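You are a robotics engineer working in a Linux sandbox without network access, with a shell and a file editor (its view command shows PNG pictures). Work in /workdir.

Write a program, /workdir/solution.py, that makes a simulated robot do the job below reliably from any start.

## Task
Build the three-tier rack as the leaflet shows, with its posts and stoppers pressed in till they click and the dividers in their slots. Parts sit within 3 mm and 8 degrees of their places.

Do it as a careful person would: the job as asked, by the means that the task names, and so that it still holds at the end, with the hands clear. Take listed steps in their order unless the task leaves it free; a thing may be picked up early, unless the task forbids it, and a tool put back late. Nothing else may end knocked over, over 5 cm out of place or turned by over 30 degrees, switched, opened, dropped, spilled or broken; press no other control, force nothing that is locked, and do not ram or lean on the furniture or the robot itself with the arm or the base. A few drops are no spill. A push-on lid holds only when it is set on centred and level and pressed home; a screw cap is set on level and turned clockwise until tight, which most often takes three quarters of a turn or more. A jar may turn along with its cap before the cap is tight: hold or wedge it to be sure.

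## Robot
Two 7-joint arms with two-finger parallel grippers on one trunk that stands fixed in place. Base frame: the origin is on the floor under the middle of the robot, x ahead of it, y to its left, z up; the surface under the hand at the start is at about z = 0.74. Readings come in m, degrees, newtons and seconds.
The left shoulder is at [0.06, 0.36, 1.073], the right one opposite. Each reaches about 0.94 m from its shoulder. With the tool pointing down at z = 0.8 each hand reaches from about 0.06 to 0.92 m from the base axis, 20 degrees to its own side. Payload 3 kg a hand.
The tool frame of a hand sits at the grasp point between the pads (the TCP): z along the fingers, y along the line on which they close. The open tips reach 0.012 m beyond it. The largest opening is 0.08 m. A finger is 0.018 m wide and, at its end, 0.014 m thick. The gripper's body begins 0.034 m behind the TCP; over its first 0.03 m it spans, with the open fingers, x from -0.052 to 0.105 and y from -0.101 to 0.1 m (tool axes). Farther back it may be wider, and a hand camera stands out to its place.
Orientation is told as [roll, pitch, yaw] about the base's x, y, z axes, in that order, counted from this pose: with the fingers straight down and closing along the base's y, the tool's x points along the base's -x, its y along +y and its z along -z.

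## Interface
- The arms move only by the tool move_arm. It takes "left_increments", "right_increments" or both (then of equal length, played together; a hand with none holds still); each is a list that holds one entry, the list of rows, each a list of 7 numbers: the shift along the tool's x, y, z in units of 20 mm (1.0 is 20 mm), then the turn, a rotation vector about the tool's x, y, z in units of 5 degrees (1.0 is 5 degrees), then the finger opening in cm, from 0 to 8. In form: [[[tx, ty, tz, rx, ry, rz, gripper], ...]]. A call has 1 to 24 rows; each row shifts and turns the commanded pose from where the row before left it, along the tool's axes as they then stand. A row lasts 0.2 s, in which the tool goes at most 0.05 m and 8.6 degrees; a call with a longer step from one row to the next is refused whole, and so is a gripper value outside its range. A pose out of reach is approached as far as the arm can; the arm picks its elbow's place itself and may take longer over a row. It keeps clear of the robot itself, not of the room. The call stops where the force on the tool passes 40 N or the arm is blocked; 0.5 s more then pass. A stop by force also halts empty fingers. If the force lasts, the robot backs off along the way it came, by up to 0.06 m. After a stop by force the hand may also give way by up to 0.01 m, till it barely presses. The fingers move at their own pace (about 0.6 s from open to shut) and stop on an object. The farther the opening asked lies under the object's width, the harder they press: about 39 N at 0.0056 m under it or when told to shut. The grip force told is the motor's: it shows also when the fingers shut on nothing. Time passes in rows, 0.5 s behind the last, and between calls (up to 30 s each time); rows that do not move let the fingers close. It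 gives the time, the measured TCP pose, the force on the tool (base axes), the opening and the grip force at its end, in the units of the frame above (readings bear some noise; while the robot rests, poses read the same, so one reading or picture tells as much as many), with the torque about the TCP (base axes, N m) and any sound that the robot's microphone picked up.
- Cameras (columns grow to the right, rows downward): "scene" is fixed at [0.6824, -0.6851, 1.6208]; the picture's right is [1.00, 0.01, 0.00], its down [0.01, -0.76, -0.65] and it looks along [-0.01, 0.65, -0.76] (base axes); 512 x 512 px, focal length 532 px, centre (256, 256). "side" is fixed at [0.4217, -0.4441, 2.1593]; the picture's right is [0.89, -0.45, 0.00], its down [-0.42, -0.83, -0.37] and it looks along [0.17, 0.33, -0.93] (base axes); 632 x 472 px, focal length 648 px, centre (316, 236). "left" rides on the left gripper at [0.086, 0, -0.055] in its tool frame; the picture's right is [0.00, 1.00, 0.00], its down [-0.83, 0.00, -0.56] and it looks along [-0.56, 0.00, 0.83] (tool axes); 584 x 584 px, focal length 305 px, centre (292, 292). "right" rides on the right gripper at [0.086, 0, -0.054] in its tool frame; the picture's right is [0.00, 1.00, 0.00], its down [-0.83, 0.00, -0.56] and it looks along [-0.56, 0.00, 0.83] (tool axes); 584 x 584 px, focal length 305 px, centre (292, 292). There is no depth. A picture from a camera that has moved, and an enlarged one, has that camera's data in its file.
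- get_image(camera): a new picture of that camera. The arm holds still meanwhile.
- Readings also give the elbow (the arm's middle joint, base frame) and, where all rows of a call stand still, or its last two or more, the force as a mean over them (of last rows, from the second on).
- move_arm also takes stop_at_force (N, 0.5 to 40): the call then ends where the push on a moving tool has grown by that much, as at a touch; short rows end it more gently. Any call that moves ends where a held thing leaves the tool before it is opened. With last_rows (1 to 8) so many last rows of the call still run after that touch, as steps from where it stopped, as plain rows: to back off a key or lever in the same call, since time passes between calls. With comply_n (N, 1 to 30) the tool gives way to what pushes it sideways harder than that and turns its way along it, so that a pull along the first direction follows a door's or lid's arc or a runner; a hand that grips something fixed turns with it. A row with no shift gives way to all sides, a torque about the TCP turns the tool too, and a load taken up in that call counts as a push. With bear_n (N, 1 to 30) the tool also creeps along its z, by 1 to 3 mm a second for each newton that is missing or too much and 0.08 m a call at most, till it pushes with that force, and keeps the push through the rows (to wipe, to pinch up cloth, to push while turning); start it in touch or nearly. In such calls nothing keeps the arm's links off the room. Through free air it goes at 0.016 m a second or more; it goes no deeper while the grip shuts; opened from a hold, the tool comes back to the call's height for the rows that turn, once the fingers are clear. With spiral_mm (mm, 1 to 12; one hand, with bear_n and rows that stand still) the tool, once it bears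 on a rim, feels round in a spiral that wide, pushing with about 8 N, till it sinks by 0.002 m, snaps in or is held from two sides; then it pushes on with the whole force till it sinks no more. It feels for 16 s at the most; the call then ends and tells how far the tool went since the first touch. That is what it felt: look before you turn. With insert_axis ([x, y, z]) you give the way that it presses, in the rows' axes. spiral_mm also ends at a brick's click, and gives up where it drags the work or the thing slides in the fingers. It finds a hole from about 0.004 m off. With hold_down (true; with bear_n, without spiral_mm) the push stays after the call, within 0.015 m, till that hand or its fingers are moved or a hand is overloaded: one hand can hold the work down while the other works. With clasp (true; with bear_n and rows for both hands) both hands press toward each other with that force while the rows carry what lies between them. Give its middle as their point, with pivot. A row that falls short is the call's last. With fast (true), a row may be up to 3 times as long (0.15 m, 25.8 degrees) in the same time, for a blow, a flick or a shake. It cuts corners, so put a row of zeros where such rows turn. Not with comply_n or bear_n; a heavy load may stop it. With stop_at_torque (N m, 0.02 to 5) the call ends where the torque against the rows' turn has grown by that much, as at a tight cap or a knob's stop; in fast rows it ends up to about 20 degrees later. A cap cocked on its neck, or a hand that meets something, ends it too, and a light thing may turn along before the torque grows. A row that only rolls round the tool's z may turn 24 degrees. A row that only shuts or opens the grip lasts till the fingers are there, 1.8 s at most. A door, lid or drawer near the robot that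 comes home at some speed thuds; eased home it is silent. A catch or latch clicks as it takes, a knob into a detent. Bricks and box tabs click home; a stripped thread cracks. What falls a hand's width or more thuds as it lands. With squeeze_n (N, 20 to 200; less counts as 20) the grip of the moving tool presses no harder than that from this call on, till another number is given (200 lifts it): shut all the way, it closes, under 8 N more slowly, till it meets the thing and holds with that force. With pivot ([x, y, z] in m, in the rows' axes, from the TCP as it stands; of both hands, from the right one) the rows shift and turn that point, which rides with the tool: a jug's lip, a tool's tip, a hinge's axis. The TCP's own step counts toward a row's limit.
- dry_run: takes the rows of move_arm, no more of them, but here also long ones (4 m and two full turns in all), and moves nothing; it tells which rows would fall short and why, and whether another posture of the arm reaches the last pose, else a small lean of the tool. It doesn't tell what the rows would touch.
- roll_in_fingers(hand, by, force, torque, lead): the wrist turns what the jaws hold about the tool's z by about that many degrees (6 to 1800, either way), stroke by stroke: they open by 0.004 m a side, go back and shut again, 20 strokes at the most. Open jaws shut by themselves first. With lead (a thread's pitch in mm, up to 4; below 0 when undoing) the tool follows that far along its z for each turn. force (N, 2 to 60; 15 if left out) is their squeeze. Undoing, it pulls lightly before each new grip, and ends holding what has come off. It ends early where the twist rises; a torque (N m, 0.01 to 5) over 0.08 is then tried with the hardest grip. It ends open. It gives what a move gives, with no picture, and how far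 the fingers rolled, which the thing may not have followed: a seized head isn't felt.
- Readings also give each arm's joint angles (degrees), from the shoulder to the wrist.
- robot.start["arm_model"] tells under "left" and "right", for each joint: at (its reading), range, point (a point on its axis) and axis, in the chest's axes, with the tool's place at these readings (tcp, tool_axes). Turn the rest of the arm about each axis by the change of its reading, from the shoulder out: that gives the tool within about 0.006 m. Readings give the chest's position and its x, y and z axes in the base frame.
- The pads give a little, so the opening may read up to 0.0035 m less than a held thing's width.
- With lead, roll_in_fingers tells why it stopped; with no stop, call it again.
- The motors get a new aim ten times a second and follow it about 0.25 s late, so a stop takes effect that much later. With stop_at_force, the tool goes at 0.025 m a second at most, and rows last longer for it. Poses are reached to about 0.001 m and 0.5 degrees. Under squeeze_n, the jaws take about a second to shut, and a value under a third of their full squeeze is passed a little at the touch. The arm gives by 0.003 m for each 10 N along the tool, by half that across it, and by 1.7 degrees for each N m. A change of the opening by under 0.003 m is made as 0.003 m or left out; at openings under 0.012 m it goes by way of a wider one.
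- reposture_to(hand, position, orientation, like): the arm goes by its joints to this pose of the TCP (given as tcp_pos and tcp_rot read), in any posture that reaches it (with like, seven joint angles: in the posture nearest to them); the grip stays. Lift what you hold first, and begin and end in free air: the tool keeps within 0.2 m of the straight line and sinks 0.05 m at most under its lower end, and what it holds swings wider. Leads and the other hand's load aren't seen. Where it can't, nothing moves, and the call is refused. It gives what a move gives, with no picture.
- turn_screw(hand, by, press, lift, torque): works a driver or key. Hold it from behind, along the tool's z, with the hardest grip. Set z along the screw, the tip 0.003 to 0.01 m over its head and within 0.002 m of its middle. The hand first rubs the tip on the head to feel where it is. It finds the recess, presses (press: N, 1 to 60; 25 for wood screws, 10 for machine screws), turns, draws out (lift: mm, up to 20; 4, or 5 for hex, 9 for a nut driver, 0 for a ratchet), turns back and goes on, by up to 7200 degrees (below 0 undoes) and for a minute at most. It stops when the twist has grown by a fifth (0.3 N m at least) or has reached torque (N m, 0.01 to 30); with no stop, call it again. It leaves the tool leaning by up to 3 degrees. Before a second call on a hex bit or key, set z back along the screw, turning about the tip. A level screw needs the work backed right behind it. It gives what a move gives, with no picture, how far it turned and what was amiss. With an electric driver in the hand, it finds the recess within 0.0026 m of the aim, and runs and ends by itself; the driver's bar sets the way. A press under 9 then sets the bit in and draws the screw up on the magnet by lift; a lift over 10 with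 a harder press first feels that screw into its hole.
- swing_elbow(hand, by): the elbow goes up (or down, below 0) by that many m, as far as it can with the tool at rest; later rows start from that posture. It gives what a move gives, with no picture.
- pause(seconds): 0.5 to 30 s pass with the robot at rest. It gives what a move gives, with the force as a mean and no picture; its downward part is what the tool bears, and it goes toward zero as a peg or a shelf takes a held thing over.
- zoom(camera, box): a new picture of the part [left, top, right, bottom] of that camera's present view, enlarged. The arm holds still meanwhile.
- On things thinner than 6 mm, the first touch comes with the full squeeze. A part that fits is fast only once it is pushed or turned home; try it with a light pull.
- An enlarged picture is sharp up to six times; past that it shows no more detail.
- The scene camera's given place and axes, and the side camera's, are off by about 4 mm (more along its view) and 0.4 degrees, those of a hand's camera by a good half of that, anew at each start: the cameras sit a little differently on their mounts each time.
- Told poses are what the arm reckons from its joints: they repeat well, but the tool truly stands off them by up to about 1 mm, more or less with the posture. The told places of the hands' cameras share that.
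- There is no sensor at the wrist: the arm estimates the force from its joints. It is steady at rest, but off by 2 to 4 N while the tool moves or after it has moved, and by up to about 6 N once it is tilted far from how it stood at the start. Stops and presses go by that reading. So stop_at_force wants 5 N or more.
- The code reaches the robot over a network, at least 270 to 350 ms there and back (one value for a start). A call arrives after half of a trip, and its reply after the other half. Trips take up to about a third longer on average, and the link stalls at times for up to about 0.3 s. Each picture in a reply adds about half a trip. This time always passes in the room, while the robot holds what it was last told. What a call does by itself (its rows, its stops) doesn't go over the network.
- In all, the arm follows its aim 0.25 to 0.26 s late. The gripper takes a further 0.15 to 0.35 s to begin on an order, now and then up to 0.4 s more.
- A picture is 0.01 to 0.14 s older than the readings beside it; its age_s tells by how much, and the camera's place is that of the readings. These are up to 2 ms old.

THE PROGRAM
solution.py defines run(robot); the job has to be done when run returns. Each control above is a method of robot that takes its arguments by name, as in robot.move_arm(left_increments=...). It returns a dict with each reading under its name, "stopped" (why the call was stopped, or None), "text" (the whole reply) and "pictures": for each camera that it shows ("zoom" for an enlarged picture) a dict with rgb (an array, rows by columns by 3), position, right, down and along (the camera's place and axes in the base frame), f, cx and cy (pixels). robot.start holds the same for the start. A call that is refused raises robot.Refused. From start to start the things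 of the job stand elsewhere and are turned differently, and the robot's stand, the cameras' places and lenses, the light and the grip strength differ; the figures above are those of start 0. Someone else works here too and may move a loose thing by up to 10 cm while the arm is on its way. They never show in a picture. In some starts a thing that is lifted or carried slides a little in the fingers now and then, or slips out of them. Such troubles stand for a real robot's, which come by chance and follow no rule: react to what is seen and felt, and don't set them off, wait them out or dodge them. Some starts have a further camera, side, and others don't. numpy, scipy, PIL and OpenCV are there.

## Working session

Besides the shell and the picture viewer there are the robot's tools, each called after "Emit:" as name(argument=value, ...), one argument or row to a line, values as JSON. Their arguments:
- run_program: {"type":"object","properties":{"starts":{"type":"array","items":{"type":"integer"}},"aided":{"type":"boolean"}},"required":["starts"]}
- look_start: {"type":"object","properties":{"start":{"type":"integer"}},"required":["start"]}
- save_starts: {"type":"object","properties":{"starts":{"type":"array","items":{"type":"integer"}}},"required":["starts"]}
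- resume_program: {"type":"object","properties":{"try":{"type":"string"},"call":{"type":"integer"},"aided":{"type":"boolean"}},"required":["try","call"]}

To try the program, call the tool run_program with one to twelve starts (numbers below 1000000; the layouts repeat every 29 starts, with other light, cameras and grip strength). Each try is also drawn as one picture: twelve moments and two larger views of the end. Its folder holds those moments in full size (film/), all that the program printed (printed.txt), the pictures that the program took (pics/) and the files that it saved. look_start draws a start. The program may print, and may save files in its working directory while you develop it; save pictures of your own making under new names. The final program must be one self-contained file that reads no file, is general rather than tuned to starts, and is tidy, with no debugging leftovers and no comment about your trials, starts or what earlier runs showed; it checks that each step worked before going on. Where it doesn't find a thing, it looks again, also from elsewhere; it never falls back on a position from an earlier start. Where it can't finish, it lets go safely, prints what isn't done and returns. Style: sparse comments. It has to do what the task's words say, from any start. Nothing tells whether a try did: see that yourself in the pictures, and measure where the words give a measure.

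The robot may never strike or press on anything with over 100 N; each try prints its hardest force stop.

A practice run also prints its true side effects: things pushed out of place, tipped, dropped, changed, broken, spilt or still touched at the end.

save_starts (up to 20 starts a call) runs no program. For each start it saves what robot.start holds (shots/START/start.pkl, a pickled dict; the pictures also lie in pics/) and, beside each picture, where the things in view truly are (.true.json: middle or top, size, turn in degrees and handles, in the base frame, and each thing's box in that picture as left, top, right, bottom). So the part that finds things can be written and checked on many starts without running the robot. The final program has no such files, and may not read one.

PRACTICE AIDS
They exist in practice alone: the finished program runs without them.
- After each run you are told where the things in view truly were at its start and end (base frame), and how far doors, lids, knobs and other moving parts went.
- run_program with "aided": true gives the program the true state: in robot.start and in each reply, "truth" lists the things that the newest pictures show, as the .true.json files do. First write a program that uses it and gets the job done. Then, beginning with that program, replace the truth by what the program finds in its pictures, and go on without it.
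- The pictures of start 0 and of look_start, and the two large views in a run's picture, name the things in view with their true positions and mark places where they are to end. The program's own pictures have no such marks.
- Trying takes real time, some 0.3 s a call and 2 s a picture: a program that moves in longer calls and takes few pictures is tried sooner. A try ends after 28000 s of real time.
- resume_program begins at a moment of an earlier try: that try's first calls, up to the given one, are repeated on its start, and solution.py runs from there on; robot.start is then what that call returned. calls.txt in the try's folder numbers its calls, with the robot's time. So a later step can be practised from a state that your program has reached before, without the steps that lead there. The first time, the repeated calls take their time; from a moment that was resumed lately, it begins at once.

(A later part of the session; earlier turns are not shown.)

View /tmp/track.jpg

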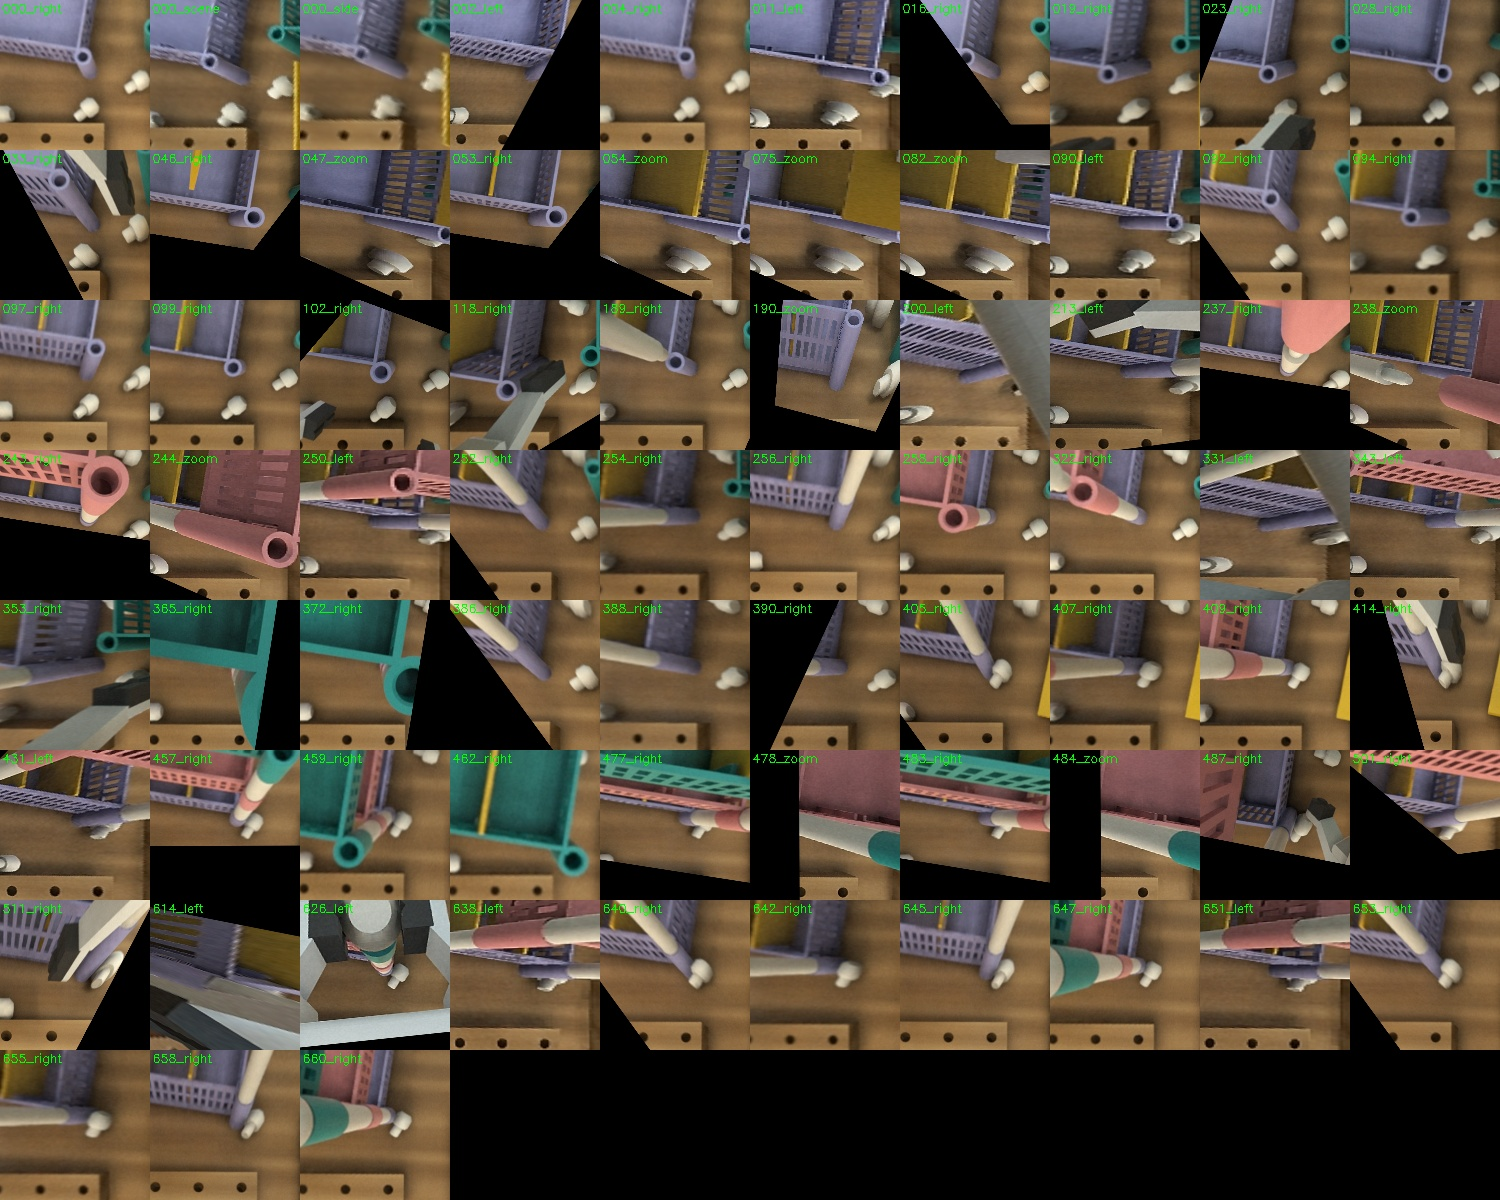

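```bash
cd /workdir && cat src/50_planning.py; sed -n 40,170p src/10_geometry.py
```

```text
BODY = np.vstack([solid.cloud(0.01) for solid in PALM + WRIST[:2]] + [solid.cloud(0.014) for solid in WRIST[2:]])
FINGERS = np.array([solid.cloud(0.003) for solid in fingers(0.0)])
CLOUDS = {kind: np.vstack([solid.cloud(0.012 if kind == 'tray' else 0.006) for solid in solids])
          for kind, solids in SHAPES.items()}
PITCHES = (0, -12, 12, -22, 22, -30, 30, -38, 38, -45, 45)
SLACK = 5 * MM
LIFT = 0.02
LIKENESS = np.array([20, 20, 20, 0.05, 0, 0.05])


def finger_cloud(opening, stride=1):
    shift = np.multiply.outer(opening, [[0, 0.5, 0]])
    return np.concatenate([FINGERS[0, ::stride] - shift, FINGERS[1, ::stride] + shift], -2)


def hand_cloud(opening, held=None, hold=None):
    return np.vstack([BODY, finger_cloud(opening, 5)] + ([apply(hold, CLOUDS[held.kind])] if held else []))


def carried(stances, cloud):
    tools = frames(stances)
    return cloud @ tools[:, :3, :3].transpose(0, 2, 1) + tools[:, None, :3, 3]


class Room:
    """The heights of everything on the table, grown by several margins. The hand comes and goes from above."""

    def __init__(self, bench, things):
        self.top = bench.heights(things)
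        unknown = np.abs(FLOOR[..., 1] - bench.kit.pose[1, 3]) > 0.43 if bench.kit else True
        self.tight = cv2.dilate(self.top, disc(0.002))
        # A fingertip may brush a loose stopper, which gives way.
        fixed = bench.heights([thing for thing in things if thing not in bench.loose('stopper')])
        self.firm = np.maximum(cv2.dilate(fixed, disc(0.002)), cv2.erode(self.top, disc(0.002)))
        self.snug = cv2.dilate(self.top, disc(0.006))
        self.wide = cv2.dilate(np.maximum(self.top, np.float32(TABLE + 0.1) * unknown), disc(0.018))
        # A lost tray may lie on top of anything.
        self.wide += 0.08 * bool(bench.kit and bench.missing('tray'))
        self.broad = cv2.dilate(self.top, np.ones((61, 61), np.uint8))
        self.known = {}

    @staticmethod
    def sunk(level, points):
        return (level[cell_of(points)] - points[..., 2]).max(-1)

    def clears(self, arm, stances):
        """At which of these stances the forearm keeps off everything."""
        return self.sunk(self.broad, arm.forearm(stances)) < -0.07

    def sift(self, arm, stances, openings, costs, slack):
        """The numbers of the stances that pass a quick test for room, the cheapest first."""
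        order = np.argsort(costs)[:np.isfinite(costs).sum()]
        for batch in np.split(order, range(60, len(order), 300)) if len(order) else ():
            tips = carried(stances[batch], finger_cloud(openings[batch], 13))
            depth = np.maximum(self.sunk(self.firm, tips), self.sunk(self.snug, carried(stances[batch], BODY[::9])))
            yield from batch[(depth < slack) & self.clears(arm, stances[batch])]

    def crowding(self, stance, opening):
        """How far the hand has to be raised from a stance so as not to touch, and how cramped it then is."""
        key = (opening, *np.rint(stance * (1e4, 1e4, 1e4, 5, 5, 5)))
            tips, body = carried(stance, finger_cloud(opening))[0], carried(stance, BODY)[0]
            rise = max(self.sunk(self.firm, tips) + 0.8 * MM, self.sunk(self.snug, body) + 3 * MM, 0)
            self.known[key] = rise, (300 * rise + 2 * (self.sunk(self.tight, tips) > rise)
                                     + 0.4 * ramp(self.sunk(self.snug, tips) - rise, 0, 0.006)
                                     + 0.8 * ramp(self.sunk(self.wide, body) - rise, -0.012, 0.02))

    def in_sight(self, camera, point):
        line = point + unit(camera - point) * np.arange(0.03, np.linalg.norm(camera - point), 0.005)[:, None]
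        return self.sunk(self.tight, line) < 0

    def route(self, arm, start, goal, cloud, level=False):
        """The corners of a path that goes up, across within reach, and down."""
        path = paced([start, goal], 0.01, 3)
        if len(path) <= 3:
            return [path]
        along = np.linspace(0, 1, len(path))
        if not level:
            path[:, 5] *= 1 - ramp(abs(goal[3] - start[3]), 40, 120) * np.minimum(1.3 * np.sin(np.pi * along), 1)
        low, free = path[:, 2].copy(), ramp(np.minimum(along, 1 - along) * len(path), 0, 4)
        gaps = np.abs(along[:, None] - along) * len(path)
        for _ in range(4):
            stretch, roll, bend, *_ = arm.posture(path)
            # A straight wrist could flip over, so the hand points more nearly down there.
            straight = np.maximum(ramp(bend, 16, 8), ramp(roll, 100, 130)) * (not level)
            path[:, 5] *= 1 - 0.5 * np.max(straight - 0.12 * gaps, axis=1) * free
            excess = np.max(np.maximum(stretch - 0.695, 0) - 0.004 * gaps, axis=1) * free
            path[:, :2] -= 1.1 * excess[:, None] * unit(path[:, :2] - arm.shoulder[:2])
            need = path[:, 2] + np.maximum(self.sunk(self.wide, carried(path, cloud)) + LIFT,
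                                           self.sunk(self.broad, arm.forearm(path)) + 0.08)
            need = np.maximum(np.max(need - 0.012 * np.maximum(gaps - 2, 0), axis=1), low)
            path[:, 2] = np.minimum(np.maximum.accumulate(need), np.maximum.accumulate(need[::-1])[::-1])
        return [np.array([start, path[0]]), path, np.array([path[-1], goal])]


def sweep(legs, step):
    """Rows' stances along the legs of a route, which keep its corners."""
    pieces = [paced(leg, step)[1:] for leg in legs if np.abs(leg[-1] - leg[0]).max() > 1e-5]
    return np.vstack([legs[0][:1], *pieces, legs[-1][-1:]])


def backed(stance, distance):
    """A stance drawn back along the fingers."""
    return stance - np.pad(distance * frames(stance)[0, :3, 2], (0, 3))


def pinches(frame, points, opening, pitches=PITCHES):
    """Grips that close along a frame's y at these points of it (mm, with a cost), either way round."""
    for (*point, cost), turn, pitch in itertools.product(points, (0, 180), pitches):
        yield stance_of(frame @ frames([*np.multiply(point, MM), turn, 0, pitch])[0], 0.0), opening, cost


def overhang(pitch):
    """How far the fingers reach below the grasp point."""
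    return 0.012 * np.cos(pitch * DEG) + 0.009 * abs(np.sin(pitch * DEG))


def fan(thing, points, yaws, opening):
    """Grips on a round part at these points and yaws at every pitch, with the fingertips above its underside."""
    for ((x, y, z), cost), yaw, pitch in itertools.product(points, yaws, PITCHES):
        rise = 0 if thing.upright else max(overhang(pitch) + 1.6 * MM - RADIUS[thing.kind], 0)
        yield np.array([x, y, z + rise, yaw, 0, pitch]), opening, cost


def grips(thing):
    """Ways to take hold of a thing that leave it as it lies: the stance, the opening and a cost."""
    if thing.kind == 'tray':
        for turn, wall, cost in ((0, 61.5, 0), (180, 61.5, 0), (90, 91.5, 0.4), (270, 91.5, 0.4)):
            for opening in (0.022,) if lean(thing.pose) < 5 else (0.03, 0.04, 0.05):
                point = (0, wall, 30, cost + 20 * (opening - 0.022))
                yield from pinches(thing.pose @ flat(0, 0, 0, turn), [point], opening)
    elif thing.kind == 'divider':
        yield from pinches(thing.pose, [(x, 0, 32, abs(x) / 40) for x in range(-30, 31, 15)], 0.02)
    else:
        heights = {('post', True): ((69, 0), (74, 0.3)), ('post', False): ((62, 0), (50, 0.3), (72, 0.4), (40, 1)),
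                   ('stopper', True): ((28, 0), (31, 0.5)),
                   ('stopper', False): ((24, 0), (27, 0.15), (29, 0.4), (31, 0.8))}[thing.kind, thing.upright]
        bearing = heading(thing.pose[:3, 2])
        yield from fan(thing, [(apply(thing.pose, UP * height * MM), cost) for height, cost in heights],
                       range(0, 360, 15) if thing.upright else (bearing, bearing + 180), 2 * RADIUS[thing.kind] + 0.014)


def seizes(thing):
    """Grips on a part that only have to get it off its place. A stopper may turn between the pads."""
    if thing.upright or thing.kind == 'tray':
        yield from grips(thing)
    elif thing.kind == 'divider':
        face = thing.pose @ pose(0.02 * UP, spin([-np.sign(thing.pose[2, 1]) * 90 * DEG, 0, 0]))
        for (opening, cost), pitch in itertools.product(((0.05, 0), (0.046, 1)), PITCHES[:7]):
            points = [(side * x, 0, overhang(pitch) / MM - 2, cost + abs(x - 40) / 20 + abs(pitch) / 12)
                      for side in (-1, 1) for x in (30, 40, 50)]
            yield from pinches(face, points, opening, [pitch])
    else:
        middle, bearing = thing.middle, heading(thing.pose[:3, 2])
        offsets = (-0.005, 0, 0.005) if thing.kind == 'stopper' else np.arange(-0.04, 0.041, 0.01)
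        for turn in range(0, 360, 15 if thing.kind == 'stopper' else 180):
            frame = flat(*middle, bearing + turn)
            slope = (frame[:3, 0] @ thing.pose[:3, 2]) * thing.pose[2, 2]
            across = apply(inverse(frame) @ thing.pose, CLOUDS[thing.kind])[:, 1]
            awkward = np.interp(abs(wrap(turn, 180)), (0, 15, 30, 45, 60, 75, 90), (0, 0.9, 2.2, 5, 5.5, 3.5, 0.5))
            awkward *= 1 + 3 * max(thing.pose[2, 2], 0)
            for play, cost in ((0.011, awkward), (0.005, awkward + 0.5)):
                points = [(apply(frame, (x, (across.min() + across.max()) / 2, slope * x)),
                           cost + 0.6 * abs(x) / offsets[-1]) for x in offsets]
                yield from fan(thing, points, [bearing + turn], np.ptp(across) + play)


def presses(thing):
    """Ways to rest the shut fingers on a part that lies: the stances and their costs."""
    cloud, long = apply(thing.pose, CLOUDS[thing.kind]), thing.pose[:3, 0 if thing.kind == 'divider' else 2]
    turns = np.array([(0, 0, 0, yaw, 0, pitch) for yaw in range(0, 360, 15) for pitch in PITCHES], float)
    edges = np.column_stack([-0.009 * np.sign(turns[:, 5]), np.tile((0, 0.012), (len(turns), 1))])
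    turns[:, :3] = -(frames(turns)[:, :3, :3] @ edges[..., None])[..., 0]
    stances, costs = [], []
    alongs = (0, -0.006, 0.006) if thing.kind == 'stopper' else (0, -0.02, 0.02, -0.035, 0.035)
    for along, aside in itertools.product(alongs, (0, -0.004, 0.004)):
        point = thing.middle + along * long + aside * unit(np.cross(UP, long))
        point[2] = cloud[np.linalg.norm(cloud[:, :2] - point[:2], axis=1) < 0.01, 2].max()
        stances.append(turns + np.pad(point, (0, 3)))
        costs.append(np.full(len(turns), 30 * abs(along) + 200 * abs(aside)))
    return np.vstack(stances), np.concatenate(costs)


def dragged(arm, thing, shift, room):
    """The cost and the stance of the best press with which an arm can drag a part this far."""
    stances, costs = presses(thing)
    stances, shift = arm.unwound(stances), np.pad(shift, (0, 3))
    costs = costs + np.maximum(arm.strain(stances, 0.05), arm.strain(stances + shift, 0.05))
    best = np.inf, None
    for k in room.sift(arm, stances, np.zeros(len(costs)), costs, MM):
        if costs[k] >= best[0]:
            break
        path = paced([stances[k], stances[k] + shift], 0.015)
        rise, cost = np.max([room.crowding(stance, 0.0) for stance in path], axis=0)
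        if rise < MM and costs[k] + cost < best[0] and room.clears(arm, path).all():
            best = costs[k] + cost, stances[k]
    return best


def squared(thing, yaw):
    """The pose that a round part takes when the pads turn it square to them."""
    if thing.upright:
        return thing.pose @ flat(0, 0, 0, yaw - heading(thing.pose[:3, 0]))
    bearing = heading(-thing.pose[:3, 2])
    return lying(thing.kind, thing.middle, bearing + wrap(yaw - bearing, 180), lean(thing.pose)).pose


def alike(kind, goal, cost=0.0):
    """Goals that look the same as this one."""
    return [(goal @ flat(0, 0, 0, turn), cost) for turn in (range(0, 360, 15) if kind in RADIUS else (0, 180))]


def setting(arm, hold, opening, goals, room, yaw, limit=np.inf, slack=0.0):
    """The cost, stance and goal of the best way to set down what is held like this."""
    targets, costs = (np.array(values) for values in zip(*goals))
    stances = arm.unwound(stance_of(targets @ inverse(hold), 0.0))
    costs = costs + arm.strain(stances, 0.06) + np.abs(stances[:, 3] - yaw) / 300
    best = limit, None, None
    for k in room.sift(arm, stances, np.full(len(goals), opening), np.where(costs < limit, costs, np.inf), slack):
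        if costs[k] >= best[0]:
            break
        rise, cost = room.crowding(stances[k], opening)
        if rise <= slack and costs[k] + cost + 1000 * rise < best[0]:
            best = costs[k] + cost + 1000 * rise, stances[k], targets[k]
    return best


@dataclass
class Plan:
    cost: float
    arm: Arm
    thing: Thing
    ways: object
    pick: np.ndarray
    opening: float
    goals: list


def planned(arm, thing, ways, goals, before, after, near=None, limit=np.inf, extra=0.0):
    """The best of these ways for an arm to take a thing in one room, and to set it at one of the goals in another."""
    picks, openings, costs = (np.array(values) for values in zip(*ways(thing)))
    picks = arm.unwound(picks)
    costs = costs + extra + arm.strain(picks, 0.1 if thing.kind == 'post' else 0.05)
    if near is not None:
        costs = costs + np.minimum(np.abs(picks - near) @ LIKENESS, 1.5)
    for failed in thing.failed:
        costs = costs + 3 * ramp(np.abs(picks - failed) @ LIKENESS, 2, 0)
    best, least = None, min(cost for _, cost in goals) if goals else 0
    for k in before.sift(arm, picks, openings, costs, SLACK):
        if costs[k] + least >= limit:
            break
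        rise, cost = before.crowding(picks[k], openings[k])
        pick, cost = raised(picks[k], rise), costs[k] + cost if rise < SLACK else np.inf
        if cost + least >= limit:
            continue
        if goals:
            turns = thing.kind in RADIUS and abs(frames(pick)[0, :3, 1] @ thing.pose[:3, 2]) < 0.77
            hold = inverse(frames(pick)[0]) @ (squared(thing, pick[3]) if turns else thing.pose)
            rest, place, _ = setting(arm, hold, openings[k], goals, after, pick[3], limit - cost)
            cost = np.inf if place is None else cost + rest
        if cost < limit:
            best, limit = Plan(cost, arm, thing, ways, pick, openings[k], goals), cost
    return best


def handover(giver, goals, room):
    """How a divider held by its edges can pass to the other hand: both stances, and its pose in that hand."""
    taker, body = giver.other, PALM + WRIST + fingers(0.056)
    reach = np.vstack([hand_cloud(0.02) - UP * back for back in (0, 0.02, 0.05)])
    holds = []
    for hold in (giver.hold, giver.hold @ pose(0.04 * UP, DOWN)):
        for stance, opening, cost in grips(Thing('divider', 'yellow', np.eye(4))):
            grip = frames(stance)[0]
            points = apply(hold @ grip, reach)
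            gap = min((points @ solid.planes[:, :3].T + solid.planes[:, 3]).max(1).min() for solid in body)
            if gap > 5 * MM:
                cost += setting(taker, inverse(grip), opening, goals, room, 0.0)[0] + 2 * ramp(gap, 0.015, 0.005)
                holds.append((hold @ grip, inverse(grip), cost))
    best, limit = None, np.inf
    for x, z, yaw, roll in itertools.product((0.5, 0.58), (1.0, 1.15) * bool(holds), range(0, 360, 30), (-45, 45)):
        mine = giver.unwound(np.array([x, 0, z, yaw, roll, 0.0]))
        tools = frames(mine)[0] @ np.array([entry[0] for entry in holds])
        stances = taker.unwound(stance_of(tools, 0.0))
        costs = giver.strain(mine) + taker.strain(stances) + [entry[2] for entry in holds] + 2 * z
        costs[tools[:, 2, 2] > -0.4] = np.inf
        k = np.argmin(costs)
        if costs[k] < limit:
            hands = [apply(tool, hand_cloud(0.06)) for tool in (frames(mine)[0], tools[k])]
            apart = np.linalg.norm(giver.forearm(mine)[0][:, None] - taker.forearm(stances[k])[0], axis=2).min()
            if (apart > 0.22 and giver.sign * (hands[0][:, 1].mean() - hands[1][:, 1].mean()) > 0.05
                    and room.sunk(room.wide, np.vstack(hands)) < -2 * LIFT):
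                best, limit = (mine, stances[k], holds[k][1]), costs[k]
    note('   handover', len(holds), round(float(limit), 2), best and (st(best[0]), st(best[1]), twist(best[2])))  #D
    return best
def flat(x, y, z, yaw=0.0):
    return pose((x, y, z), spin(UP * yaw * DEG))


def inverse(frame):
    return pose(-frame[:3, :3].T @ frame[:3, 3], frame[:3, :3].T)


def apply(frame, points):
    return np.asarray(points, float) @ frame[:3, :3].T + frame[:3, 3]


def unit(vector):
    return vector / np.maximum(np.linalg.norm(vector, axis=-1, keepdims=True), 1e-12)


def square(vectors, to):
    return unit(vectors - (vectors * to).sum(-1, keepdims=True) * to)


def between(first, second):
    return np.arccos(np.clip((first * second).sum(-1), -1, 1)) / DEG


def wrap(angle, period=360):
    return (angle + period / 2) % period - period / 2


def heading(vector):
    return np.arctan2(vector[..., 1], vector[..., 0]) / DEG


def lean(frame):
    return between(frame[:3, 2], UP)


class Solid:
    """A convex piece."""

    def __init__(self, points):
        self.points = np.array(points, float)
        self.planes = np.unique(ConvexHull(self.points).equations.round(7), axis=0)
        self.middle = self.points.mean(0)
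        self.radius = np.linalg.norm(self.points - self.middle, axis=1).max()

    def entry(self, origin, rays):
        """How far each ray goes before it enters the piece, infinite where it misses."""
        result = np.full(len(rays), np.inf)
        offset = self.middle - origin
        near = np.flatnonzero(offset @ offset - (rays @ offset) ** 2 < self.radius ** 2)
        if len(near):
            rate = rays[near] @ self.planes[:, :3].T
            gap = self.planes[:, :3] @ origin + self.planes[:, 3]
            reach = -gap / np.where(np.abs(rate) < 1e-9, 1e-9, rate)
            enter = np.where(rate < 0, reach, -np.inf).max(1)
            leave = np.where(rate >= 0, reach, np.inf).min(1)
            result[near] = np.where((enter < leave) & (enter > 0), enter, np.inf)
        return result

    def cloud(self, spacing):
        low, high = self.points.min(0), self.points.max(0)
        axes = [np.linspace(a, b, int(np.ceil((b - a) / spacing)) + 1) for a, b in zip(low, high)]
        grid = np.stack(np.meshgrid(*axes), -1).reshape(-1, 3)
        depth = (grid @ self.planes[:, :3].T + self.planes[:, 3]).max(1)
        return np.vstack([self.points[::1 + len(self.points) // 40], grid[(depth < 1e-5) & (depth > -0.6 * spacing)]])


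def block(xs, ys, zs):
    return Solid(np.array(list(itertools.product(xs, ys, zs))) * MM)


def turned(profile, x=0.0, y=0.0):
    """A lathed piece from (height, radius) pairs in mm."""
    angles = np.arange(32) * np.pi / 16
    return Solid([(x + r * MM * np.cos(a), y + r * MM * np.sin(a), z * MM) for z, r in profile for a in angles])


def wall(along, across, side):
    corners = [(end * (along - inset), side * (across - inset - thick), z) for end in (-1, 1) for thick in (0, 3)
               for inset, z in ((0.9, 1.5), (0, 40.2))]
    return Solid(np.array(corners)[:, [0, 1, 2] if along > across else [1, 0, 2]] * MM)


SHAPES = {
    'tray': [block((-89, 89), (-59, 59), (1, 4))]
            + [wall(*size, side) for size in ((93, 63), (63, 93)) for side in (-1, 1)]
            + [turned([(0, 10.5), (40, 10.5)], x, y) for x, y in SOCKETS],
    'divider': [Solid([np.array([a * (59.5 - cut), b * (1.9 - cut), 20 + c * (19 + cut)]) * MM
                       for a, b, c in itertools.product((-1, 1), repeat=3) for cut in (0, 1)])],
    'post': [turned([(0, 5), (1.5, 6), (14, 6)]), turned([(14, 9), (79, 9)]), turned([(79, 5), (88, 5), (91, 3)])],
    'stopper': [turned([(0, 5), (1.5, 6), (14, 6)]), turned([(14, 9), (17, 11), (28, 11), (33, 7)])],
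}


class Thing:
    """A part of the kit. Its frame lies at its underside, or at the tip of its lower peg."""

    def __init__(self, kind, colour, frame):
        self.kind, self.colour, self.pose = kind, colour, frame
        self.solids = SHAPES[kind]
        self.tray = None
        self.failed, self.laid = [], False

    @property
    def middle(self):
        return apply(self.pose, UP * {'post': 0.0455, 'stopper': 0.0225}.get(self.kind, 0.02))

    @property
    def upright(self):
        return lean(self.pose) < 40

    def __str__(self):
        return f'{self.colour} {self.kind}'


PALM = [block((-20, 20), (-101, 101), (-110, -34)), block((-52, -20), (-17, 17), (-85, -46))]
WRIST = [block((75, 110), (-13, 13), (-84, -50)), block((20, 100), (-13, 13), (-105, -70)),
         turned([(-270, 48), (-110, 48)]), turned([(-160, 30), (-116, 30)], -0.043, 0.043)]


def fingers(opening):
    return [Solid([(x * MM, side * (opening / 2 + y * MM), z * MM) for x in (-9, 9)
                   for y, z in ((0, 12), (12, 12), (14.5, 9), (14.5, -7), (26, -22), (26, -34), (0, -34))])
            for side in (-1, 1)]
```

```bash
cd /workdir && cat t_free.py; echo ------; cat t_drag.py; echo ------; cat t_why.py; echo -----; cat dev.py; ls runs/031_start168/*.pkl | tail -3; ls runs/032_start156/*.pkl | tail -3
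```

```text
from dev import *
import time,sys,os
G=src(); globals().update(G)
job,shots=undump('/workdir/'+sys.argv[1]); kind=sys.argv[2]
os.chdir("/tmp"); open("log.txt","w")
if shots: job.bench.find_missing(shots,(lambda s:(s.pose[:3,3]+0.27*s.pose[:3,2])[:2])(shots[0]))
G['Worker'].drag=lambda self,arm,thing,press,shift: self.bench.move(thing,pose(shift*(0.55 if thing.kind in RADIUS else 1))@thing.pose)
for _ in range(8):
    f=job.fallen(kind); t0=time.time()
    print([(t.middle,round(lean(t.pose)),round(heading(t.pose[:3,2]))) for t in f],[job.toil(t) for t in f])
    if job.choose(f,seizes,None) or not any(map(job.work_free,f)): break
    print(round(time.time()-t0,1))
print(open('log.txt').read()[-1800:])
------
from dev import *
import time,sys
G=src(); globals().update(G)
job,shots=undump('runs/016_start75/search048_1.pkl')
import os; os.chdir('/tmp')
G["NN"]=40
job.bench.bare=cv2.morphologyEx((job.bench.bare|(np.abs(job.bench.heights([])-BOARD)<MM)).astype(np.uint8),cv2.MORPH_CLOSE,disc(0.02))
job.bench.find_strays(shots)
t=job.bench.loose('divider')[0]; print(t.middle, lean(t.pose), job.toil(t))
G['Worker'].drag=lambda self,arm,thing,press,shift: print('DRAG',arm.side,st(press),shift)
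t0=time.time(); job.work_free(t); print(time.time()-t0)
print(open('log.txt').read())
print([ (a.side, st(a.stance), a.time) for a in job.arms])
room=job.room(t)
for sh in ([0.15,0,0],[0.11,0,0],[0.145,0.039,0]):
  g=Thing('divider','yellow',pose(sh)@t.pose)
  for arm in job.arms:
    P,O,C=(np.array(v) for v in zip(*seizes(g))); P=arm.unwound(P); S=arm.strain(P,0.05)
    ok=np.isfinite(S)
    tips=room.sunk(room.firm,carried(P,finger_cloud(O,13)))<SLACK; body=room.sunk(room.snug,carried(P,BODY[::9]))<SLACK; fa=room.sunk(room.broad,arm.forearm(P))<-0.07
    print(sh,arm.side,len(P),ok.sum(),(ok&tips).sum(),(ok&body).sum(),(ok&fa).sum(),(ok&tips&body).sum(),(ok&tips&body&fa).sum())
------
from dev import *
import time,sys,os
G=src(); globals().update(G)
job,shots=undump('/workdir/'+sys.argv[1]); kind=sys.argv[2]
os.chdir("/tmp"); open("log.txt","w")
room=job.room()
for g in job.bench.loose(kind):
  if len(sys.argv)>3 and g.colour!=sys.argv[3]: continue
  print(g,g.middle,lean(g.pose),g.pose[2,:3])
  for arm in job.arms:
    P,O,C=(np.array(v) for v in zip(*seizes(g))); P=arm.unwound(P); S=arm.strain(P,0.05)
    ok=np.isfinite(S)
    T=room.sunk(room.firm,carried(P,finger_cloud(O,1))); B=room.sunk(room.snug,carried(P,BODY)); fa=room.sunk(room.broad,arm.forearm(P))<-0.07
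    print(arm.side,len(P),ok.sum(),(ok&(T<SLACK)).sum(),(ok&(B<SLACK)).sum(),(ok&fa).sum())
    for k in np.argsort(np.maximum(T,B)+(~ok))[:6]: print('   ',st(P[k]),round(S[k],1),mm([T[k],B[k]]),fa[k])
-----
import json,glob,pickle,numpy as np,cv2
from PIL import Image
from vis import load,save
def src(*names,g=None):
    g=g if g is not None else {}
    for f in sorted(glob.glob('/workdir/src/*.py')):
        if not names or any(n in f for n in names): exec(compile(open(f).read(),f,'exec'),g)
    return g
def truth(s):
    th={}
    for f in glob.glob(f'/workdir/shots/{s%29}/pics/*.true.json'):
        for t in json.load(open(f))['things']: th[(t['name'],tuple(t['centre']))]=t
    return list(th.values())
def true_things(G,s):
    out=[]
    for t in truth(s):
        c=t['centre']; n=t['name']
        if 'tray' in n: out.append(G['Thing']('tray',n.split()[0],G['flat'](c[0],c[1],c[2]-.02,t['yaw'])))
        if 'divider' in n: out.append(G['Thing']('divider','yellow',G['flat'](c[0],c[1],c[2]-.02,t['yaw']+90)))
        if 'post' in n: out.append(G['Thing']('post','white',G['flat'](c[0],c[1],c[2]-.0455)))
    return out
def mount(G,s,side):
    d=pickle.load(open(f'/workdir/shots/{s%29}/start.pkl','rb'))
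    from scipy.spatial.transform import Rotation as Ro
    T=G['pose'](d[side+'_tcp_pos'],Ro.from_euler('xyz',d[side+'_tcp_rot'],degrees=True).as_matrix()@G['DOWN'])
    return G['inverse'](T)@G['camera_pose'](d['pictures'][side])
def survey_shots(G,s):
    eyes={k:G['Eye']() for k in('left','right')}; shots=[]
    for f in sorted(glob.glob(f'/workdir/runs/007_start{s}/pics/*.png')):
        if '/000_' in f: continue
        side='left' if 'left' in f else 'right'; p=load(f)
        T=G['camera_pose'](p)@G['inverse'](mount(G,s,side))
        sh=G['Shot'](p,eyes[side],[(T,G['fingers'](0.08)+G['PALM'][:1])]); sh.name=f.split('/')[-1]; shots.append(sh)
    return eyes,shots
def overlay(sh,things,scene,span=None,scale=1):
    im=cv2.resize(np.clip(sh.rgb,0,255).astype(np.uint8),None,fx=scale,fy=scale,interpolation=cv2.INTER_CUBIC)
    for t in things:
        P,px,n=sh.outline(t,scene)
        if span: _,_,off,gr=sh.edges(t,scene,span)
        for i,q in enumerate(px):
            c=(0,255,0) if not span or np.isfinite(off[i]) else (255,0,0)
            cv2.circle(im,tuple(int(round((v*scale-.5)*8)) for v in q),6,c,-1,cv2.LINE_AA,3)
    return im
runs/031_start168/trouble0909.pkl
runs/031_start168/trouble0968.pkl
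runs/031_start168/trouble1024.pkl
runs/032_start156/trouble1341.pkl
runs/032_start156/trouble1392.pkl
runs/032_start156/trouble1444.pkl
```

```bash
cd /workdir && sed -n 1,150p src/30_bench.py; cat src/15_dev.py | cut -c1-220
```

```text
CELL = 0.002
CORNER = np.array([0.34, -0.76])
CELLS = (400, 740)
FLOOR = CORNER + CELL * np.moveaxis(np.indices(CELLS), 0, -1)
FIXTURES = [block((-34, 285), (-390, 390), (-9, 0)), block((-21, 21), (-105, 105), (0, 15.5)),
            block((-21, 76), (178, 375), (0, 15.5)), block((-32, 106), (-366, -170), (0, 12.5))]
POST_HOLES = [(x, y) for x in (0.0, 0.055) for y in (0.199, 0.251, 0.303, 0.355)]
DIVIDER_HOLES = [(0.037, y) for y in (-0.190, -0.242, -0.294, -0.346)]
STOPPER_HOLES = [(0.0, y) for y in (-0.084, -0.028, 0.028, 0.084)]
COUNTS = {'tray': 3, 'post': 8, 'divider': 4, 'stopper': 4}
RADIUS = {'post': 0.009, 'stopper': 0.011}
SKINS = {kind: np.vstack([solid.cloud(0.0013) for solid in solids]) for kind, solids in SHAPES.items()}
LEAFLET = Solid([(up * 0.5 + back, across, up * 0.866) for up in (0, 0.297) for across in (-0.21, 0.21)
                 for back in (0, 0.004)])


def cell_of(points):
    index = np.rint((points[..., :2] - CORNER) / CELL).astype(int)
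    return np.clip(index[..., 0], 0, CELLS[0] - 1), np.clip(index[..., 1], 0, CELLS[1] - 1)


def disc(radius):
    size = 2 * int(round(radius / CELL)) + 1
    return cv2.getStructuringElement(cv2.MORPH_ELLIPSE, (size, size))


def chart(shots, colour, heights, hidden=()):
    """A map from above of where the colour shows at all of these heights."""
    total, count = np.zeros(CELLS), np.full(CELLS, 1e-3)
    for shot in shots:
        blind = shot.cover(shot.hands + [(thing.pose, thing.solids) for thing in hidden], 3)
        value, weight = 1.0, 1.0
        for height in heights:
            pixels, depth = shot.project(np.dstack([FLOOR, np.full(CELLS, height)]))
            pixels = np.clip(pixels, -10, 3000)
            value = np.minimum(value, sample(shot.likeness(colour), pixels))
            weight = weight * (shot.within(pixels) & (depth > 0.04) & (sample(blind, pixels) == 0))
        above = max(shot.pose[2, 3] - heights[0], 0.01)
        weight = weight * above / (above ** 2 + ((FLOOR - shot.pose[:2, 3]) ** 2).sum(-1))
        total += weight * value
        count += weight
    return (total / count).astype(np.float32)


def peaks(image, length, width, margin, turns, count, least):
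    """The places (x, y, yaw) where a rectangle of this size stands out on a chart."""
    reach = int((np.hypot(length, width) / 2 + 2 * margin) / CELL) + 1
    x, y = (np.indices((2 * reach + 1,) * 2) - reach) * CELL
    best, angle, shapes = np.full(CELLS, -1.0), np.zeros(CELLS, int), []
    for k in range(turns):
        cos, sin = np.cos(np.pi * k / turns), np.sin(np.pi * k / turns)
        gap = np.maximum(np.abs(x * cos + y * sin) - length / 2, np.abs(y * cos - x * sin) - width / 2)
        inside, ring = gap <= 1e-6, (gap > 0.4 * margin) & (gap <= 1.4 * margin)
        score = cv2.filter2D(image, -1, (inside / inside.sum() - ring / ring.sum()).astype(np.float32))
        angle[score > best], best = k, np.maximum(best, score)
        shapes.append(gap <= min(width / 2 + 0.006, 0.012) + 0.004)
    best = np.pad(best, reach, constant_values=-1)
    found = []
    while len(found) < count and best.max() > least:
        i, j = np.array(np.unravel_index(best.argmax(), best.shape)) - reach
        found.append((*FLOOR[i, j], 180 * angle[i, j] / turns))
        best[i:i + 2 * reach + 1, j:j + 2 * reach + 1][shapes[angle[i, j]]] = -1
    return found


def level_trays(shots, colour, height):
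    image = cv2.morphologyEx(chart(shots, colour, (height + 0.005, height + 0.036)), cv2.MORPH_CLOSE, disc(0.006))
    return [Thing('tray', colour, flat(x, y, height, yaw))
            for x, y, yaw in peaks(image, 0.186, 0.126, 0.012, 45, 1, 0.25)]


def centred(kind, colour, middle, turn):
    thing = Thing(kind, colour, pose(turn=turn))
    thing.pose[:3, 3] = middle - thing.middle
    return thing


def lying(kind, middle, bearing, tipped=90):
    """A post or stopper on its side, with its lower peg pointing to the bearing."""
    return centred(kind, 'white', middle, spin(UP * bearing * DEG) @ spin([0, -tipped * DEG, 0]))


def readings(kind, colour, clump):
    """The ways in which a part could lie to make up a clump of points."""
    middle = (clump.min(0) + clump.max(0) + 2 * clump.mean(0)) / 4
    long = np.linalg.svd(clump - middle, full_matrices=False)[2][0]
    if kind == 'stopper':
        return [lying(kind, middle, bearing) for bearing in range(0, 360, 45)] + [lying(kind, middle, 0, 0)]
    if kind == 'post':
        return [lying(kind, middle, heading(-axis), np.arccos(axis[2]) / DEG) for axis in (long, -long, UP)]
    upright = flat(0, 0, 0, heading(long))[:3, :3]
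    return [centred(kind, colour, middle, upright @ spin([tipped * DEG, 0, 0]))
            for tipped in ((0,) if kind == 'tray' else (0, 90))]


def shadowed(shots, scene, thing):
    """A tray or a divider, moved till its silhouettes cover the most of its colour and the least of any other."""
    half = np.array([0.098, 0.068, 0.02] if thing.kind == 'tray' else [0.06, 0.002, 0.02])
    corners = np.array(list(itertools.product((-1, 1), repeat=3))) * half
    first, second = np.array([(k, k | bit) for k in range(8) for bit in (1, 2, 4) if not k & bit]).T
    known, views = [(part.pose, part.solids) for part in scene if part.colour == thing.colour], []
    for shot in shots:
        pixel, depth = shot.project(thing.middle)
        if shot.within(pixel) and 0.1 < depth < 0.5:
            blind = shot.cover(shot.hands + known, 2)
            shown = cv2.morphologyEx(shot.likeness(thing.colour), cv2.MORPH_CLOSE, np.ones((7, 7), np.uint8))
            views.append((shot, np.cumsum(((2 * shown - 1) * (1 - blind))[::5], axis=1) * depth ** 2))
    random, mean, scatter = np.random.default_rng(0), np.zeros(6), np.diag(spread(15, 25) ** 2)
    for _ in range(25):
        twists = random.multivariate_normal(mean, scatter, 200)
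        points = corners @ (spin(twists[:, 3:]) @ thing.pose[:3, :3]).transpose(0, 2, 1) + twists[:, None, :3]
        score = np.zeros(len(twists))
        for shot, sums in views[-6:]:
            x, y = np.moveaxis(shot.project(points + thing.middle)[0][:, :, None], -1, 0)
            rows = np.arange(len(sums))
            part = (5 * rows + 0.5 - y[:, first]) / (y[:, second] - y[:, first] + 1e-9)
            cuts, inside = x[:, first] + part * (x[:, second] - x[:, first]), np.abs(part - 0.5) <= 0.5
            left, right = (np.clip(ends, 0, sums.shape[1] - 1).astype(int) for ends in (
                np.where(inside, cuts, np.inf).min(1), np.where(inside, cuts, -np.inf).max(1)))
            score += ((sums[rows, right] - sums[rows, left]) * inside.any(1)).sum(1)
        best = twists[np.argsort(-score)[:25]]
        mean, scatter = best.mean(0), 0.3 * scatter + 0.7 * (best - mean).T @ (best - mean) / len(best)
    turn = spin(mean[3:]) @ thing.pose[:3, :3]
    return centred(thing.kind, thing.colour, thing.middle + mean[:3], turn if turn[2, 2] > 0 else turn * (-1, 1, -1))


def levelled(divider, floor):
    """A fallen divider laid flat, if it is nearly so and the floor under it is even."""
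    under = floor[cell_of(apply(divider.pose, divider.solids[0].cloud(0.006)))]
    if between(divider.pose[:3, 1] * np.sign(divider.pose[2, 1]), UP) > 10 or np.ptp(under) > MM:
        return divider
    long = square(divider.pose[:3, 0], UP)
    middle = np.append(divider.middle[:2], under.max() + 1.9 * MM)
    return centred('divider', 'yellow', middle, np.column_stack([long, UP, np.cross(long, UP)]))


def resting(thing, shift=8.0, rise=0.3, tilt=0.05):
    """How a thing that stands or lies somewhere may differ from its supposed pose."""
    if thing.kind not in RADIUS:
        return Loose([thing], pose(thing.middle), spread((shift, shift, rise), (tilt, tilt, shift)))
    if thing.upright:
        return Loose([thing], pose(thing.pose[:3, 3]), spread((shift, shift, rise), (tilt, tilt, 0)))
    frame = flat(*thing.middle, heading(thing.pose[:3, 2]))
    return Loose([thing], frame, spread((shift, shift, rise), (0, 10 * tilt, 4 * shift)))


class Bench:
    """What is known of the things on the table."""
import time as _time  #D
_LOG = {'file': None, 'pic': 0}  #D
np.set_printoptions(precision=4, suppress=True, linewidth=200)  #D
def note(*words):  #D
    if _LOG['file'] is None: _LOG['file'] = open('log.txt', 'w')  #D
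    print(*words, file=_LOG['file'], flush=True)  #D
def mm(v): return np.round(np.asarray(v) * 1000, 1).tolist()  #D
def st(s): return '(' + ' '.join(f'{v:.4f}' for v in s[:3]) + ' ' + ' '.join(f'{v:.1f}' for v in s[3:]) + ')'  #D
def note_reply(arm, reply, target, options):  #D
    heard = [l for l in reply['text'].split('\n') if not l.startswith(('left', 'right', 't:', 'chest', 'stopped'))]  #D
    m = stance_of(arm.tool, target[3])  #D
    note(f"      t{reply['t']:.0f} {arm.side[0]}", st(m), 'err', mm(m[:3] - target[:3]), np.round(m[3:] - target[3:], 1).tolist(), 'F', arm.force.tolist(), 'w', arm.width, 'q', np.rint(arm.joints).astype(int).tolist(), o
def note_picture(name, shots, things, scene, faint=False):  #D
    from PIL import Image  #D
    ims = []  #D
    for sh in shots:  #D
        im = np.clip(sh.rgb, 0, 255).astype(np.uint8).copy()  #D
        for t in things:  #D
            px = sh.outline(t, scene, faint and t.colour == 'white')[1]; off = sh.edges(t, scene, 2 * MM, faint)[2]  #D
            for q, o in zip(px, off): cv2.circle(im, tuple(int(round((v - .5) * 8)) for v in q), 7, (0, 255, 0) if np.isfinite(o) else (255, 0, 0), -1, cv2.LINE_AA, 3)  #D
        ims.append(cv2.resize(im, (584, 584)))  #D
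    _LOG['pic'] += 1  #D
    Image.fromarray(np.hstack(ims)).save(f"v{_LOG['pic']:03d}_{name}.jpg", quality=88)  #D
    note(f"   picture v{_LOG['pic']:03d}_{name}")  #D
def twist(T): return mm(T[:3, 3]) + np.round(Rotation.from_matrix(T[:3, :3]).as_rotvec(degrees=True), 1).tolist()  #D
def note_bench(b):  #D
    note('bench', {k: len(b.loose(k)) for k in ('tray', 'post', 'divider', 'stopper')}, 'kit', b.kit.pose[:2, 3], 'leaflet', b.leaflet and b.leaflet.pose[:2, 3], 'doubts', len(b.doubts))  #D
    for t in b.loose('tray') + b.loose('stopper'): note('   ', t, t.middle, 'lean', round(lean(t.pose)), 'head', round(heading(t.pose[:3, 0] if t.kind == 'tray' else -t.pose[:3, 2]), 1))  #D
import pickle as _pk, os as _os, glob as _glob  #D
def dump(name, job, shots=()):  #D
    class P(_pk.Pickler):  #D
        def persistent_id(self, o):  #D
            if o is job.left.robot: return 'robot'  #D
            if isinstance(o, type) or callable(o) and hasattr(o, '__code__'):  #D
                if getattr(o, '__module__', 0) == dump.__module__ and globals().get(o.__name__) is o: return o.__name__  #D
    slim = []  #D
    for s in shots:  #D
        c = Shot.__new__(Shot); c.__dict__.update(s.__dict__); c.maps = {}; c.rgb = np.clip(s.rgb + .5, 0, 255).astype(np.uint8); slim.append(c)  #D
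    with open(name + '.pkl', 'wb') as f: P(f).dump((job, slim))  #D
def undump(path, robot=None):  #D
    class U(_pk.Unpickler):  #D
        def persistent_load(self, k): return robot if k == 'robot' else globals()[k]  #D
    job, shots = U(open(path, 'rb')).load()  #D
    for s in shots: s.rgb = s.rgb.astype(np.float32)  #D
    return job, shots  #D
def resumed(robot):  #D
    if robot.start['t'] < 1: return None  #D
    path = min(_glob.glob(RESUME + '/job*.pkl') + _glob.glob(RESUME + '/trouble*.pkl'), key=lambda p: abs(int(p[-8:-4]) - robot.start['t']))  #D
    note('resumed', path, robot.start['t'])  #D
    job = undump(path, robot)[0]  #D
    for arm in job.arms: arm.read(robot.start)  #D
    if 'trouble' in path: job.recover(False)  #D
    return job  #D
_SP = {'rng': None, 'hold': None, 'left': None, 'count': 0}  #D
def spoil(arm, rows, options):  #D
    if not DROPS or not arm.held or options or arm.other.opening == 0: return  #D
    if _SP['rng'] is None: _SP['rng'] = np.random.default_rng(int(abs(arm.robot.start['right_tcp_pos'][0]) * 1e4) + SEED)  #D
    if _SP['hold'] is not arm.origin:  #D
        _SP['hold'] = arm.origin; r = _SP['rng']  #D
        _SP['left'] = int(r.integers(4, 24)) if r.random() < DROPS.get(arm.held.kind, 0) and _SP['count'] < DROPS['most'] else None  #D
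    if _SP['left'] is not None:  #D
        k = _SP['left']; _SP['left'] -= len(rows)  #D
        if k < len(rows):  #D
            _SP['left'] = None; _SP['count'] += 1; note('SPOIL', arm.held); tail = len(rows) - k  #D
            rows[k + 1:] = [r for r in rows[k + 1:k + 4]] + [[0.0] * 7 for _ in range(4)]  #D
            for r in rows[k:k + 4]: r[6] = min(arm.width * 100 + 1.2, 8)  #D
            del rows[24 * (k // 24 + 1):]  #D
DROPS, SEED, RESUME = {}, 0, ''  #D
```

```bash
cd /workdir && sed -n 150,290p src/30_bench.py
```

```text
    """What is known of the things on the table."""

    def __init__(self):
        self.things = []
        self.kit = self.leaflet = None
        self.bare = np.zeros(CELLS, np.uint8)
        self.doubts = []

    @property
    def scene(self):
        return self.things + [thing for thing in (self.kit, self.leaflet) if thing]

    def loose(self, *kinds):
        return [thing for thing in self.things if thing.kind in kinds and thing.tray is None]

    def tray(self, colour):
        return next((thing for thing in self.things if thing.kind == 'tray' and thing.colour == colour), None)

    def load(self, tray):
        return [thing for thing in self.things if thing.tray is tray]

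    def from_rack(self, thing):
        x, y, _ = np.abs(apply(inverse(self.tray(TRAYS[0]).pose), thing.middle))
        return np.linalg.norm(np.maximum(np.subtract((x, y), SOCKETS[-1]), 0))

    def in_front(self, point):
        """Whether no holder stands between a point and the table's near edge."""
        return apply(inverse(self.kit.pose), point)[0] < 0.115

    def heights(self, things):
        top = np.full(CELLS, TABLE, np.float32)
        if self.leaflet:
            back, across = np.moveaxis((FLOOR - self.leaflet.pose[:2, 3]) @ self.leaflet.pose[:2, :2], -1, 0)
            top += np.clip(1.75 * back, 0, 0.265) * (np.abs(across) < 0.215)
        things, parts = things + [self.kit] * bool(self.kit), np.zeros_like(top)
        tilted = [thing for thing in things if thing.kind != 'stopper' and np.abs(thing.pose[2, :3]).max() < 0.995]
        for thing in tilted:
            skin = apply(thing.pose, SKINS[thing.kind])
            np.maximum.at(top, cell_of(skin), skin[:, 2])
        pieces = [apply(thing.pose, solid.points) for thing in things if thing not in tilted for solid in thing.solids]
        for corners in sorted(pieces, key=lambda corners: corners[:, 2].max()):
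            outline = cv2.convexHull(np.rint((corners[:, 1::-1] - CORNER[::-1]) / CELL * 8).astype(np.int32))
            cv2.fillConvexPoly(parts, outline, float(corners[:, 2].max()), shift=3)
        return np.maximum(top, parts)

    def ground(self, x, y):
        if self.kit is None:
            return BOARD
        local = apply(inverse(self.kit.pose), (x, y, BOARD))[:2]
        return max([TABLE] + [BOARD + solid.points[:, 2].max() for solid in FIXTURES
                              if (np.abs(local - solid.middle[:2]) < np.ptp(solid.points, axis=0)[:2] / 2).all()])

    def margin(self, stopper):
        """How far a stopper's centre of mass is from the nearest edge over which it could drop."""
        centre = apply(stopper.pose, 0.0205 * UP)
        lower = self.heights([]) < centre[2] - RADIUS['stopper'] - 6 * MM
        lower |= (self.bare == 0) & (FLOOR[..., 0] < self.kit.pose[0, 3])
        return np.linalg.norm(FLOOR[lower] - centre[:2], axis=1).min()

    def best_of(self, shots, guesses, instead=None, **freedom):
        """Fits each guess and gives the best with its score."""
        results, scene = [], [thing for thing in self.scene if thing is not instead]
        for thing in guesses:
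            near = sorted((shot for shot in shots if len(shot.outline(thing, scene + [thing])[0]) > 8),
                          key=lambda shot: np.linalg.norm(shot.pose[:3, 3] - thing.middle))[:5]
            seen, share = fit(near, scene + [thing], [resting(thing, **freedom)], (9, 5, 3, 2))[thing]
            results.append((thing, share * seen / (seen + 8)))
        return max(results, key=lambda result: result[1])

    def admit(self, shots, guesses, least, **freedom):
        thing, score = self.best_of(shots, guesses, **freedom)
        if score > least and not self.taken(*thing.middle[:2], thing.kind) and not self.buried(thing, []):
            self.things.append(thing)

    def buried(self, thing, others):
        return thing.middle[2] < cv2.erode(self.heights(others), disc(0.004))[cell_of(thing.middle)] - 4 * MM

    def confirm(self, shots, thing):
        """Corrects the pose of a loose thing. Tells whether it is still there, or too hidden to say otherwise."""
        guesses, freedom = [Thing(thing.kind, thing.colour, thing.pose)], {}
        if thing.kind in RADIUS and not thing.upright:
            bearings = heading(-thing.pose[:3, 2]) + np.arange(0, 360, 60 if thing.kind == 'stopper' else 180)
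            guesses += [lying(thing.kind, thing.middle, bearing, tipped) for bearing in bearings
                        for tipped in ((90, 73) if thing.kind == 'stopper' else (90,))]
            freedom = dict(rise=1, tilt=0.2)
        found, score = self.best_of(shots, guesses, thing, **freedom)
        note(f'   confirm {thing} {score:.2f} moved', mm(found.middle - thing.middle), 'lean', round(lean(found.pose)), 'turn', round(wrap(heading(found.pose[:3, 1]) - heading(thing.pose[:3, 1])), 1))  #D
        if score > 0.45:
            self.move(thing, found.pose)
        return score > 0.45 or sum(len(shot.outline(thing, self.scene)[0]) for shot in shots) < 30

    def stack(self, thing):
        """A thing with all that it carries."""
        return [thing] + [upper for part in self.load(thing) for upper in self.stack(part)]

    def move(self, thing, frame):
        motion = frame @ inverse(thing.pose)
        for part in self.stack(thing):
            moved = motion @ part.pose
            part.pose = pose(moved[:3, 3], Rotation.from_matrix(moved[:3, :3]).as_matrix())

    def missing(self, kind):
        return COUNTS[kind] - sum(thing.kind == kind for thing in self.things)

    def find_trays(self, shots, least=0.5):
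        for colour in TRAYS:
            if self.tray(colour) is None:
                for guess in level_trays(shots, colour, BOARD):
                    self.admit(shots, [guess], least)

    def top_tier(self):
        return [part for part in self.stack(self.tray(TRAYS[0])) if part.kind == 'tray'][-1]

    def find_rack(self, shots):
        """Follows the rack, by its top tier, to where it stands now."""
        base, tier = self.tray(TRAYS[0]), self.top_tier()
        former = tier.pose
        for guess in level_trays(shots, tier.colour, former[2, 3]):
            yaw = heading(former[:3, 0])
            frame = flat(*guess.pose[:3, 3], yaw + wrap(heading(guess.pose[:3, 0]) - yaw, 180))
            self.move(base, frame @ inverse(former) @ base.pose)
            group = Loose(self.stack(base), frame, spread((8, 8, 0), (0, 0, 8)))
            seen, share = fit(shots, self.scene, [group], (9, 5, 3, 2))[tier]
            if seen < 100 or share < 0.45:
                self.move(base, former @ inverse(tier.pose) @ base.pose)
        note('   rack moved', twist(inverse(former) @ tier.pose))  #D

    def free_holes(self, kind):
        """The poses in which a part of this kind could stand in its holder."""
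        level = 0.0 if kind == 'divider' else HOLDER - PEG - BOARD
        holes = {'post': POST_HOLES, 'divider': DIVIDER_HOLES, 'stopper': STOPPER_HOLES}.get(kind, [])
        return [frame for frame in (self.kit.pose @ flat(x, y, level) for x, y in holes)
                if not self.taken(*frame[:2, 3], kind)]

    def find_standing(self, shots):
        if self.missing('divider'):
            image = chart(shots, 'yellow', (HOLDER + 0.005, BOARD + 0.037))
            for x, y, yaw in peaks(image, 0.115, 0.003, 0.008, 60, 6, 0.25):
                if self.missing('divider') and not self.taken(x, y, 'divider'):
                    self.admit(shots, [Thing('divider', 'yellow', flat(x, y, BOARD, yaw))], 0.4)
        if self.missing('post'):
```

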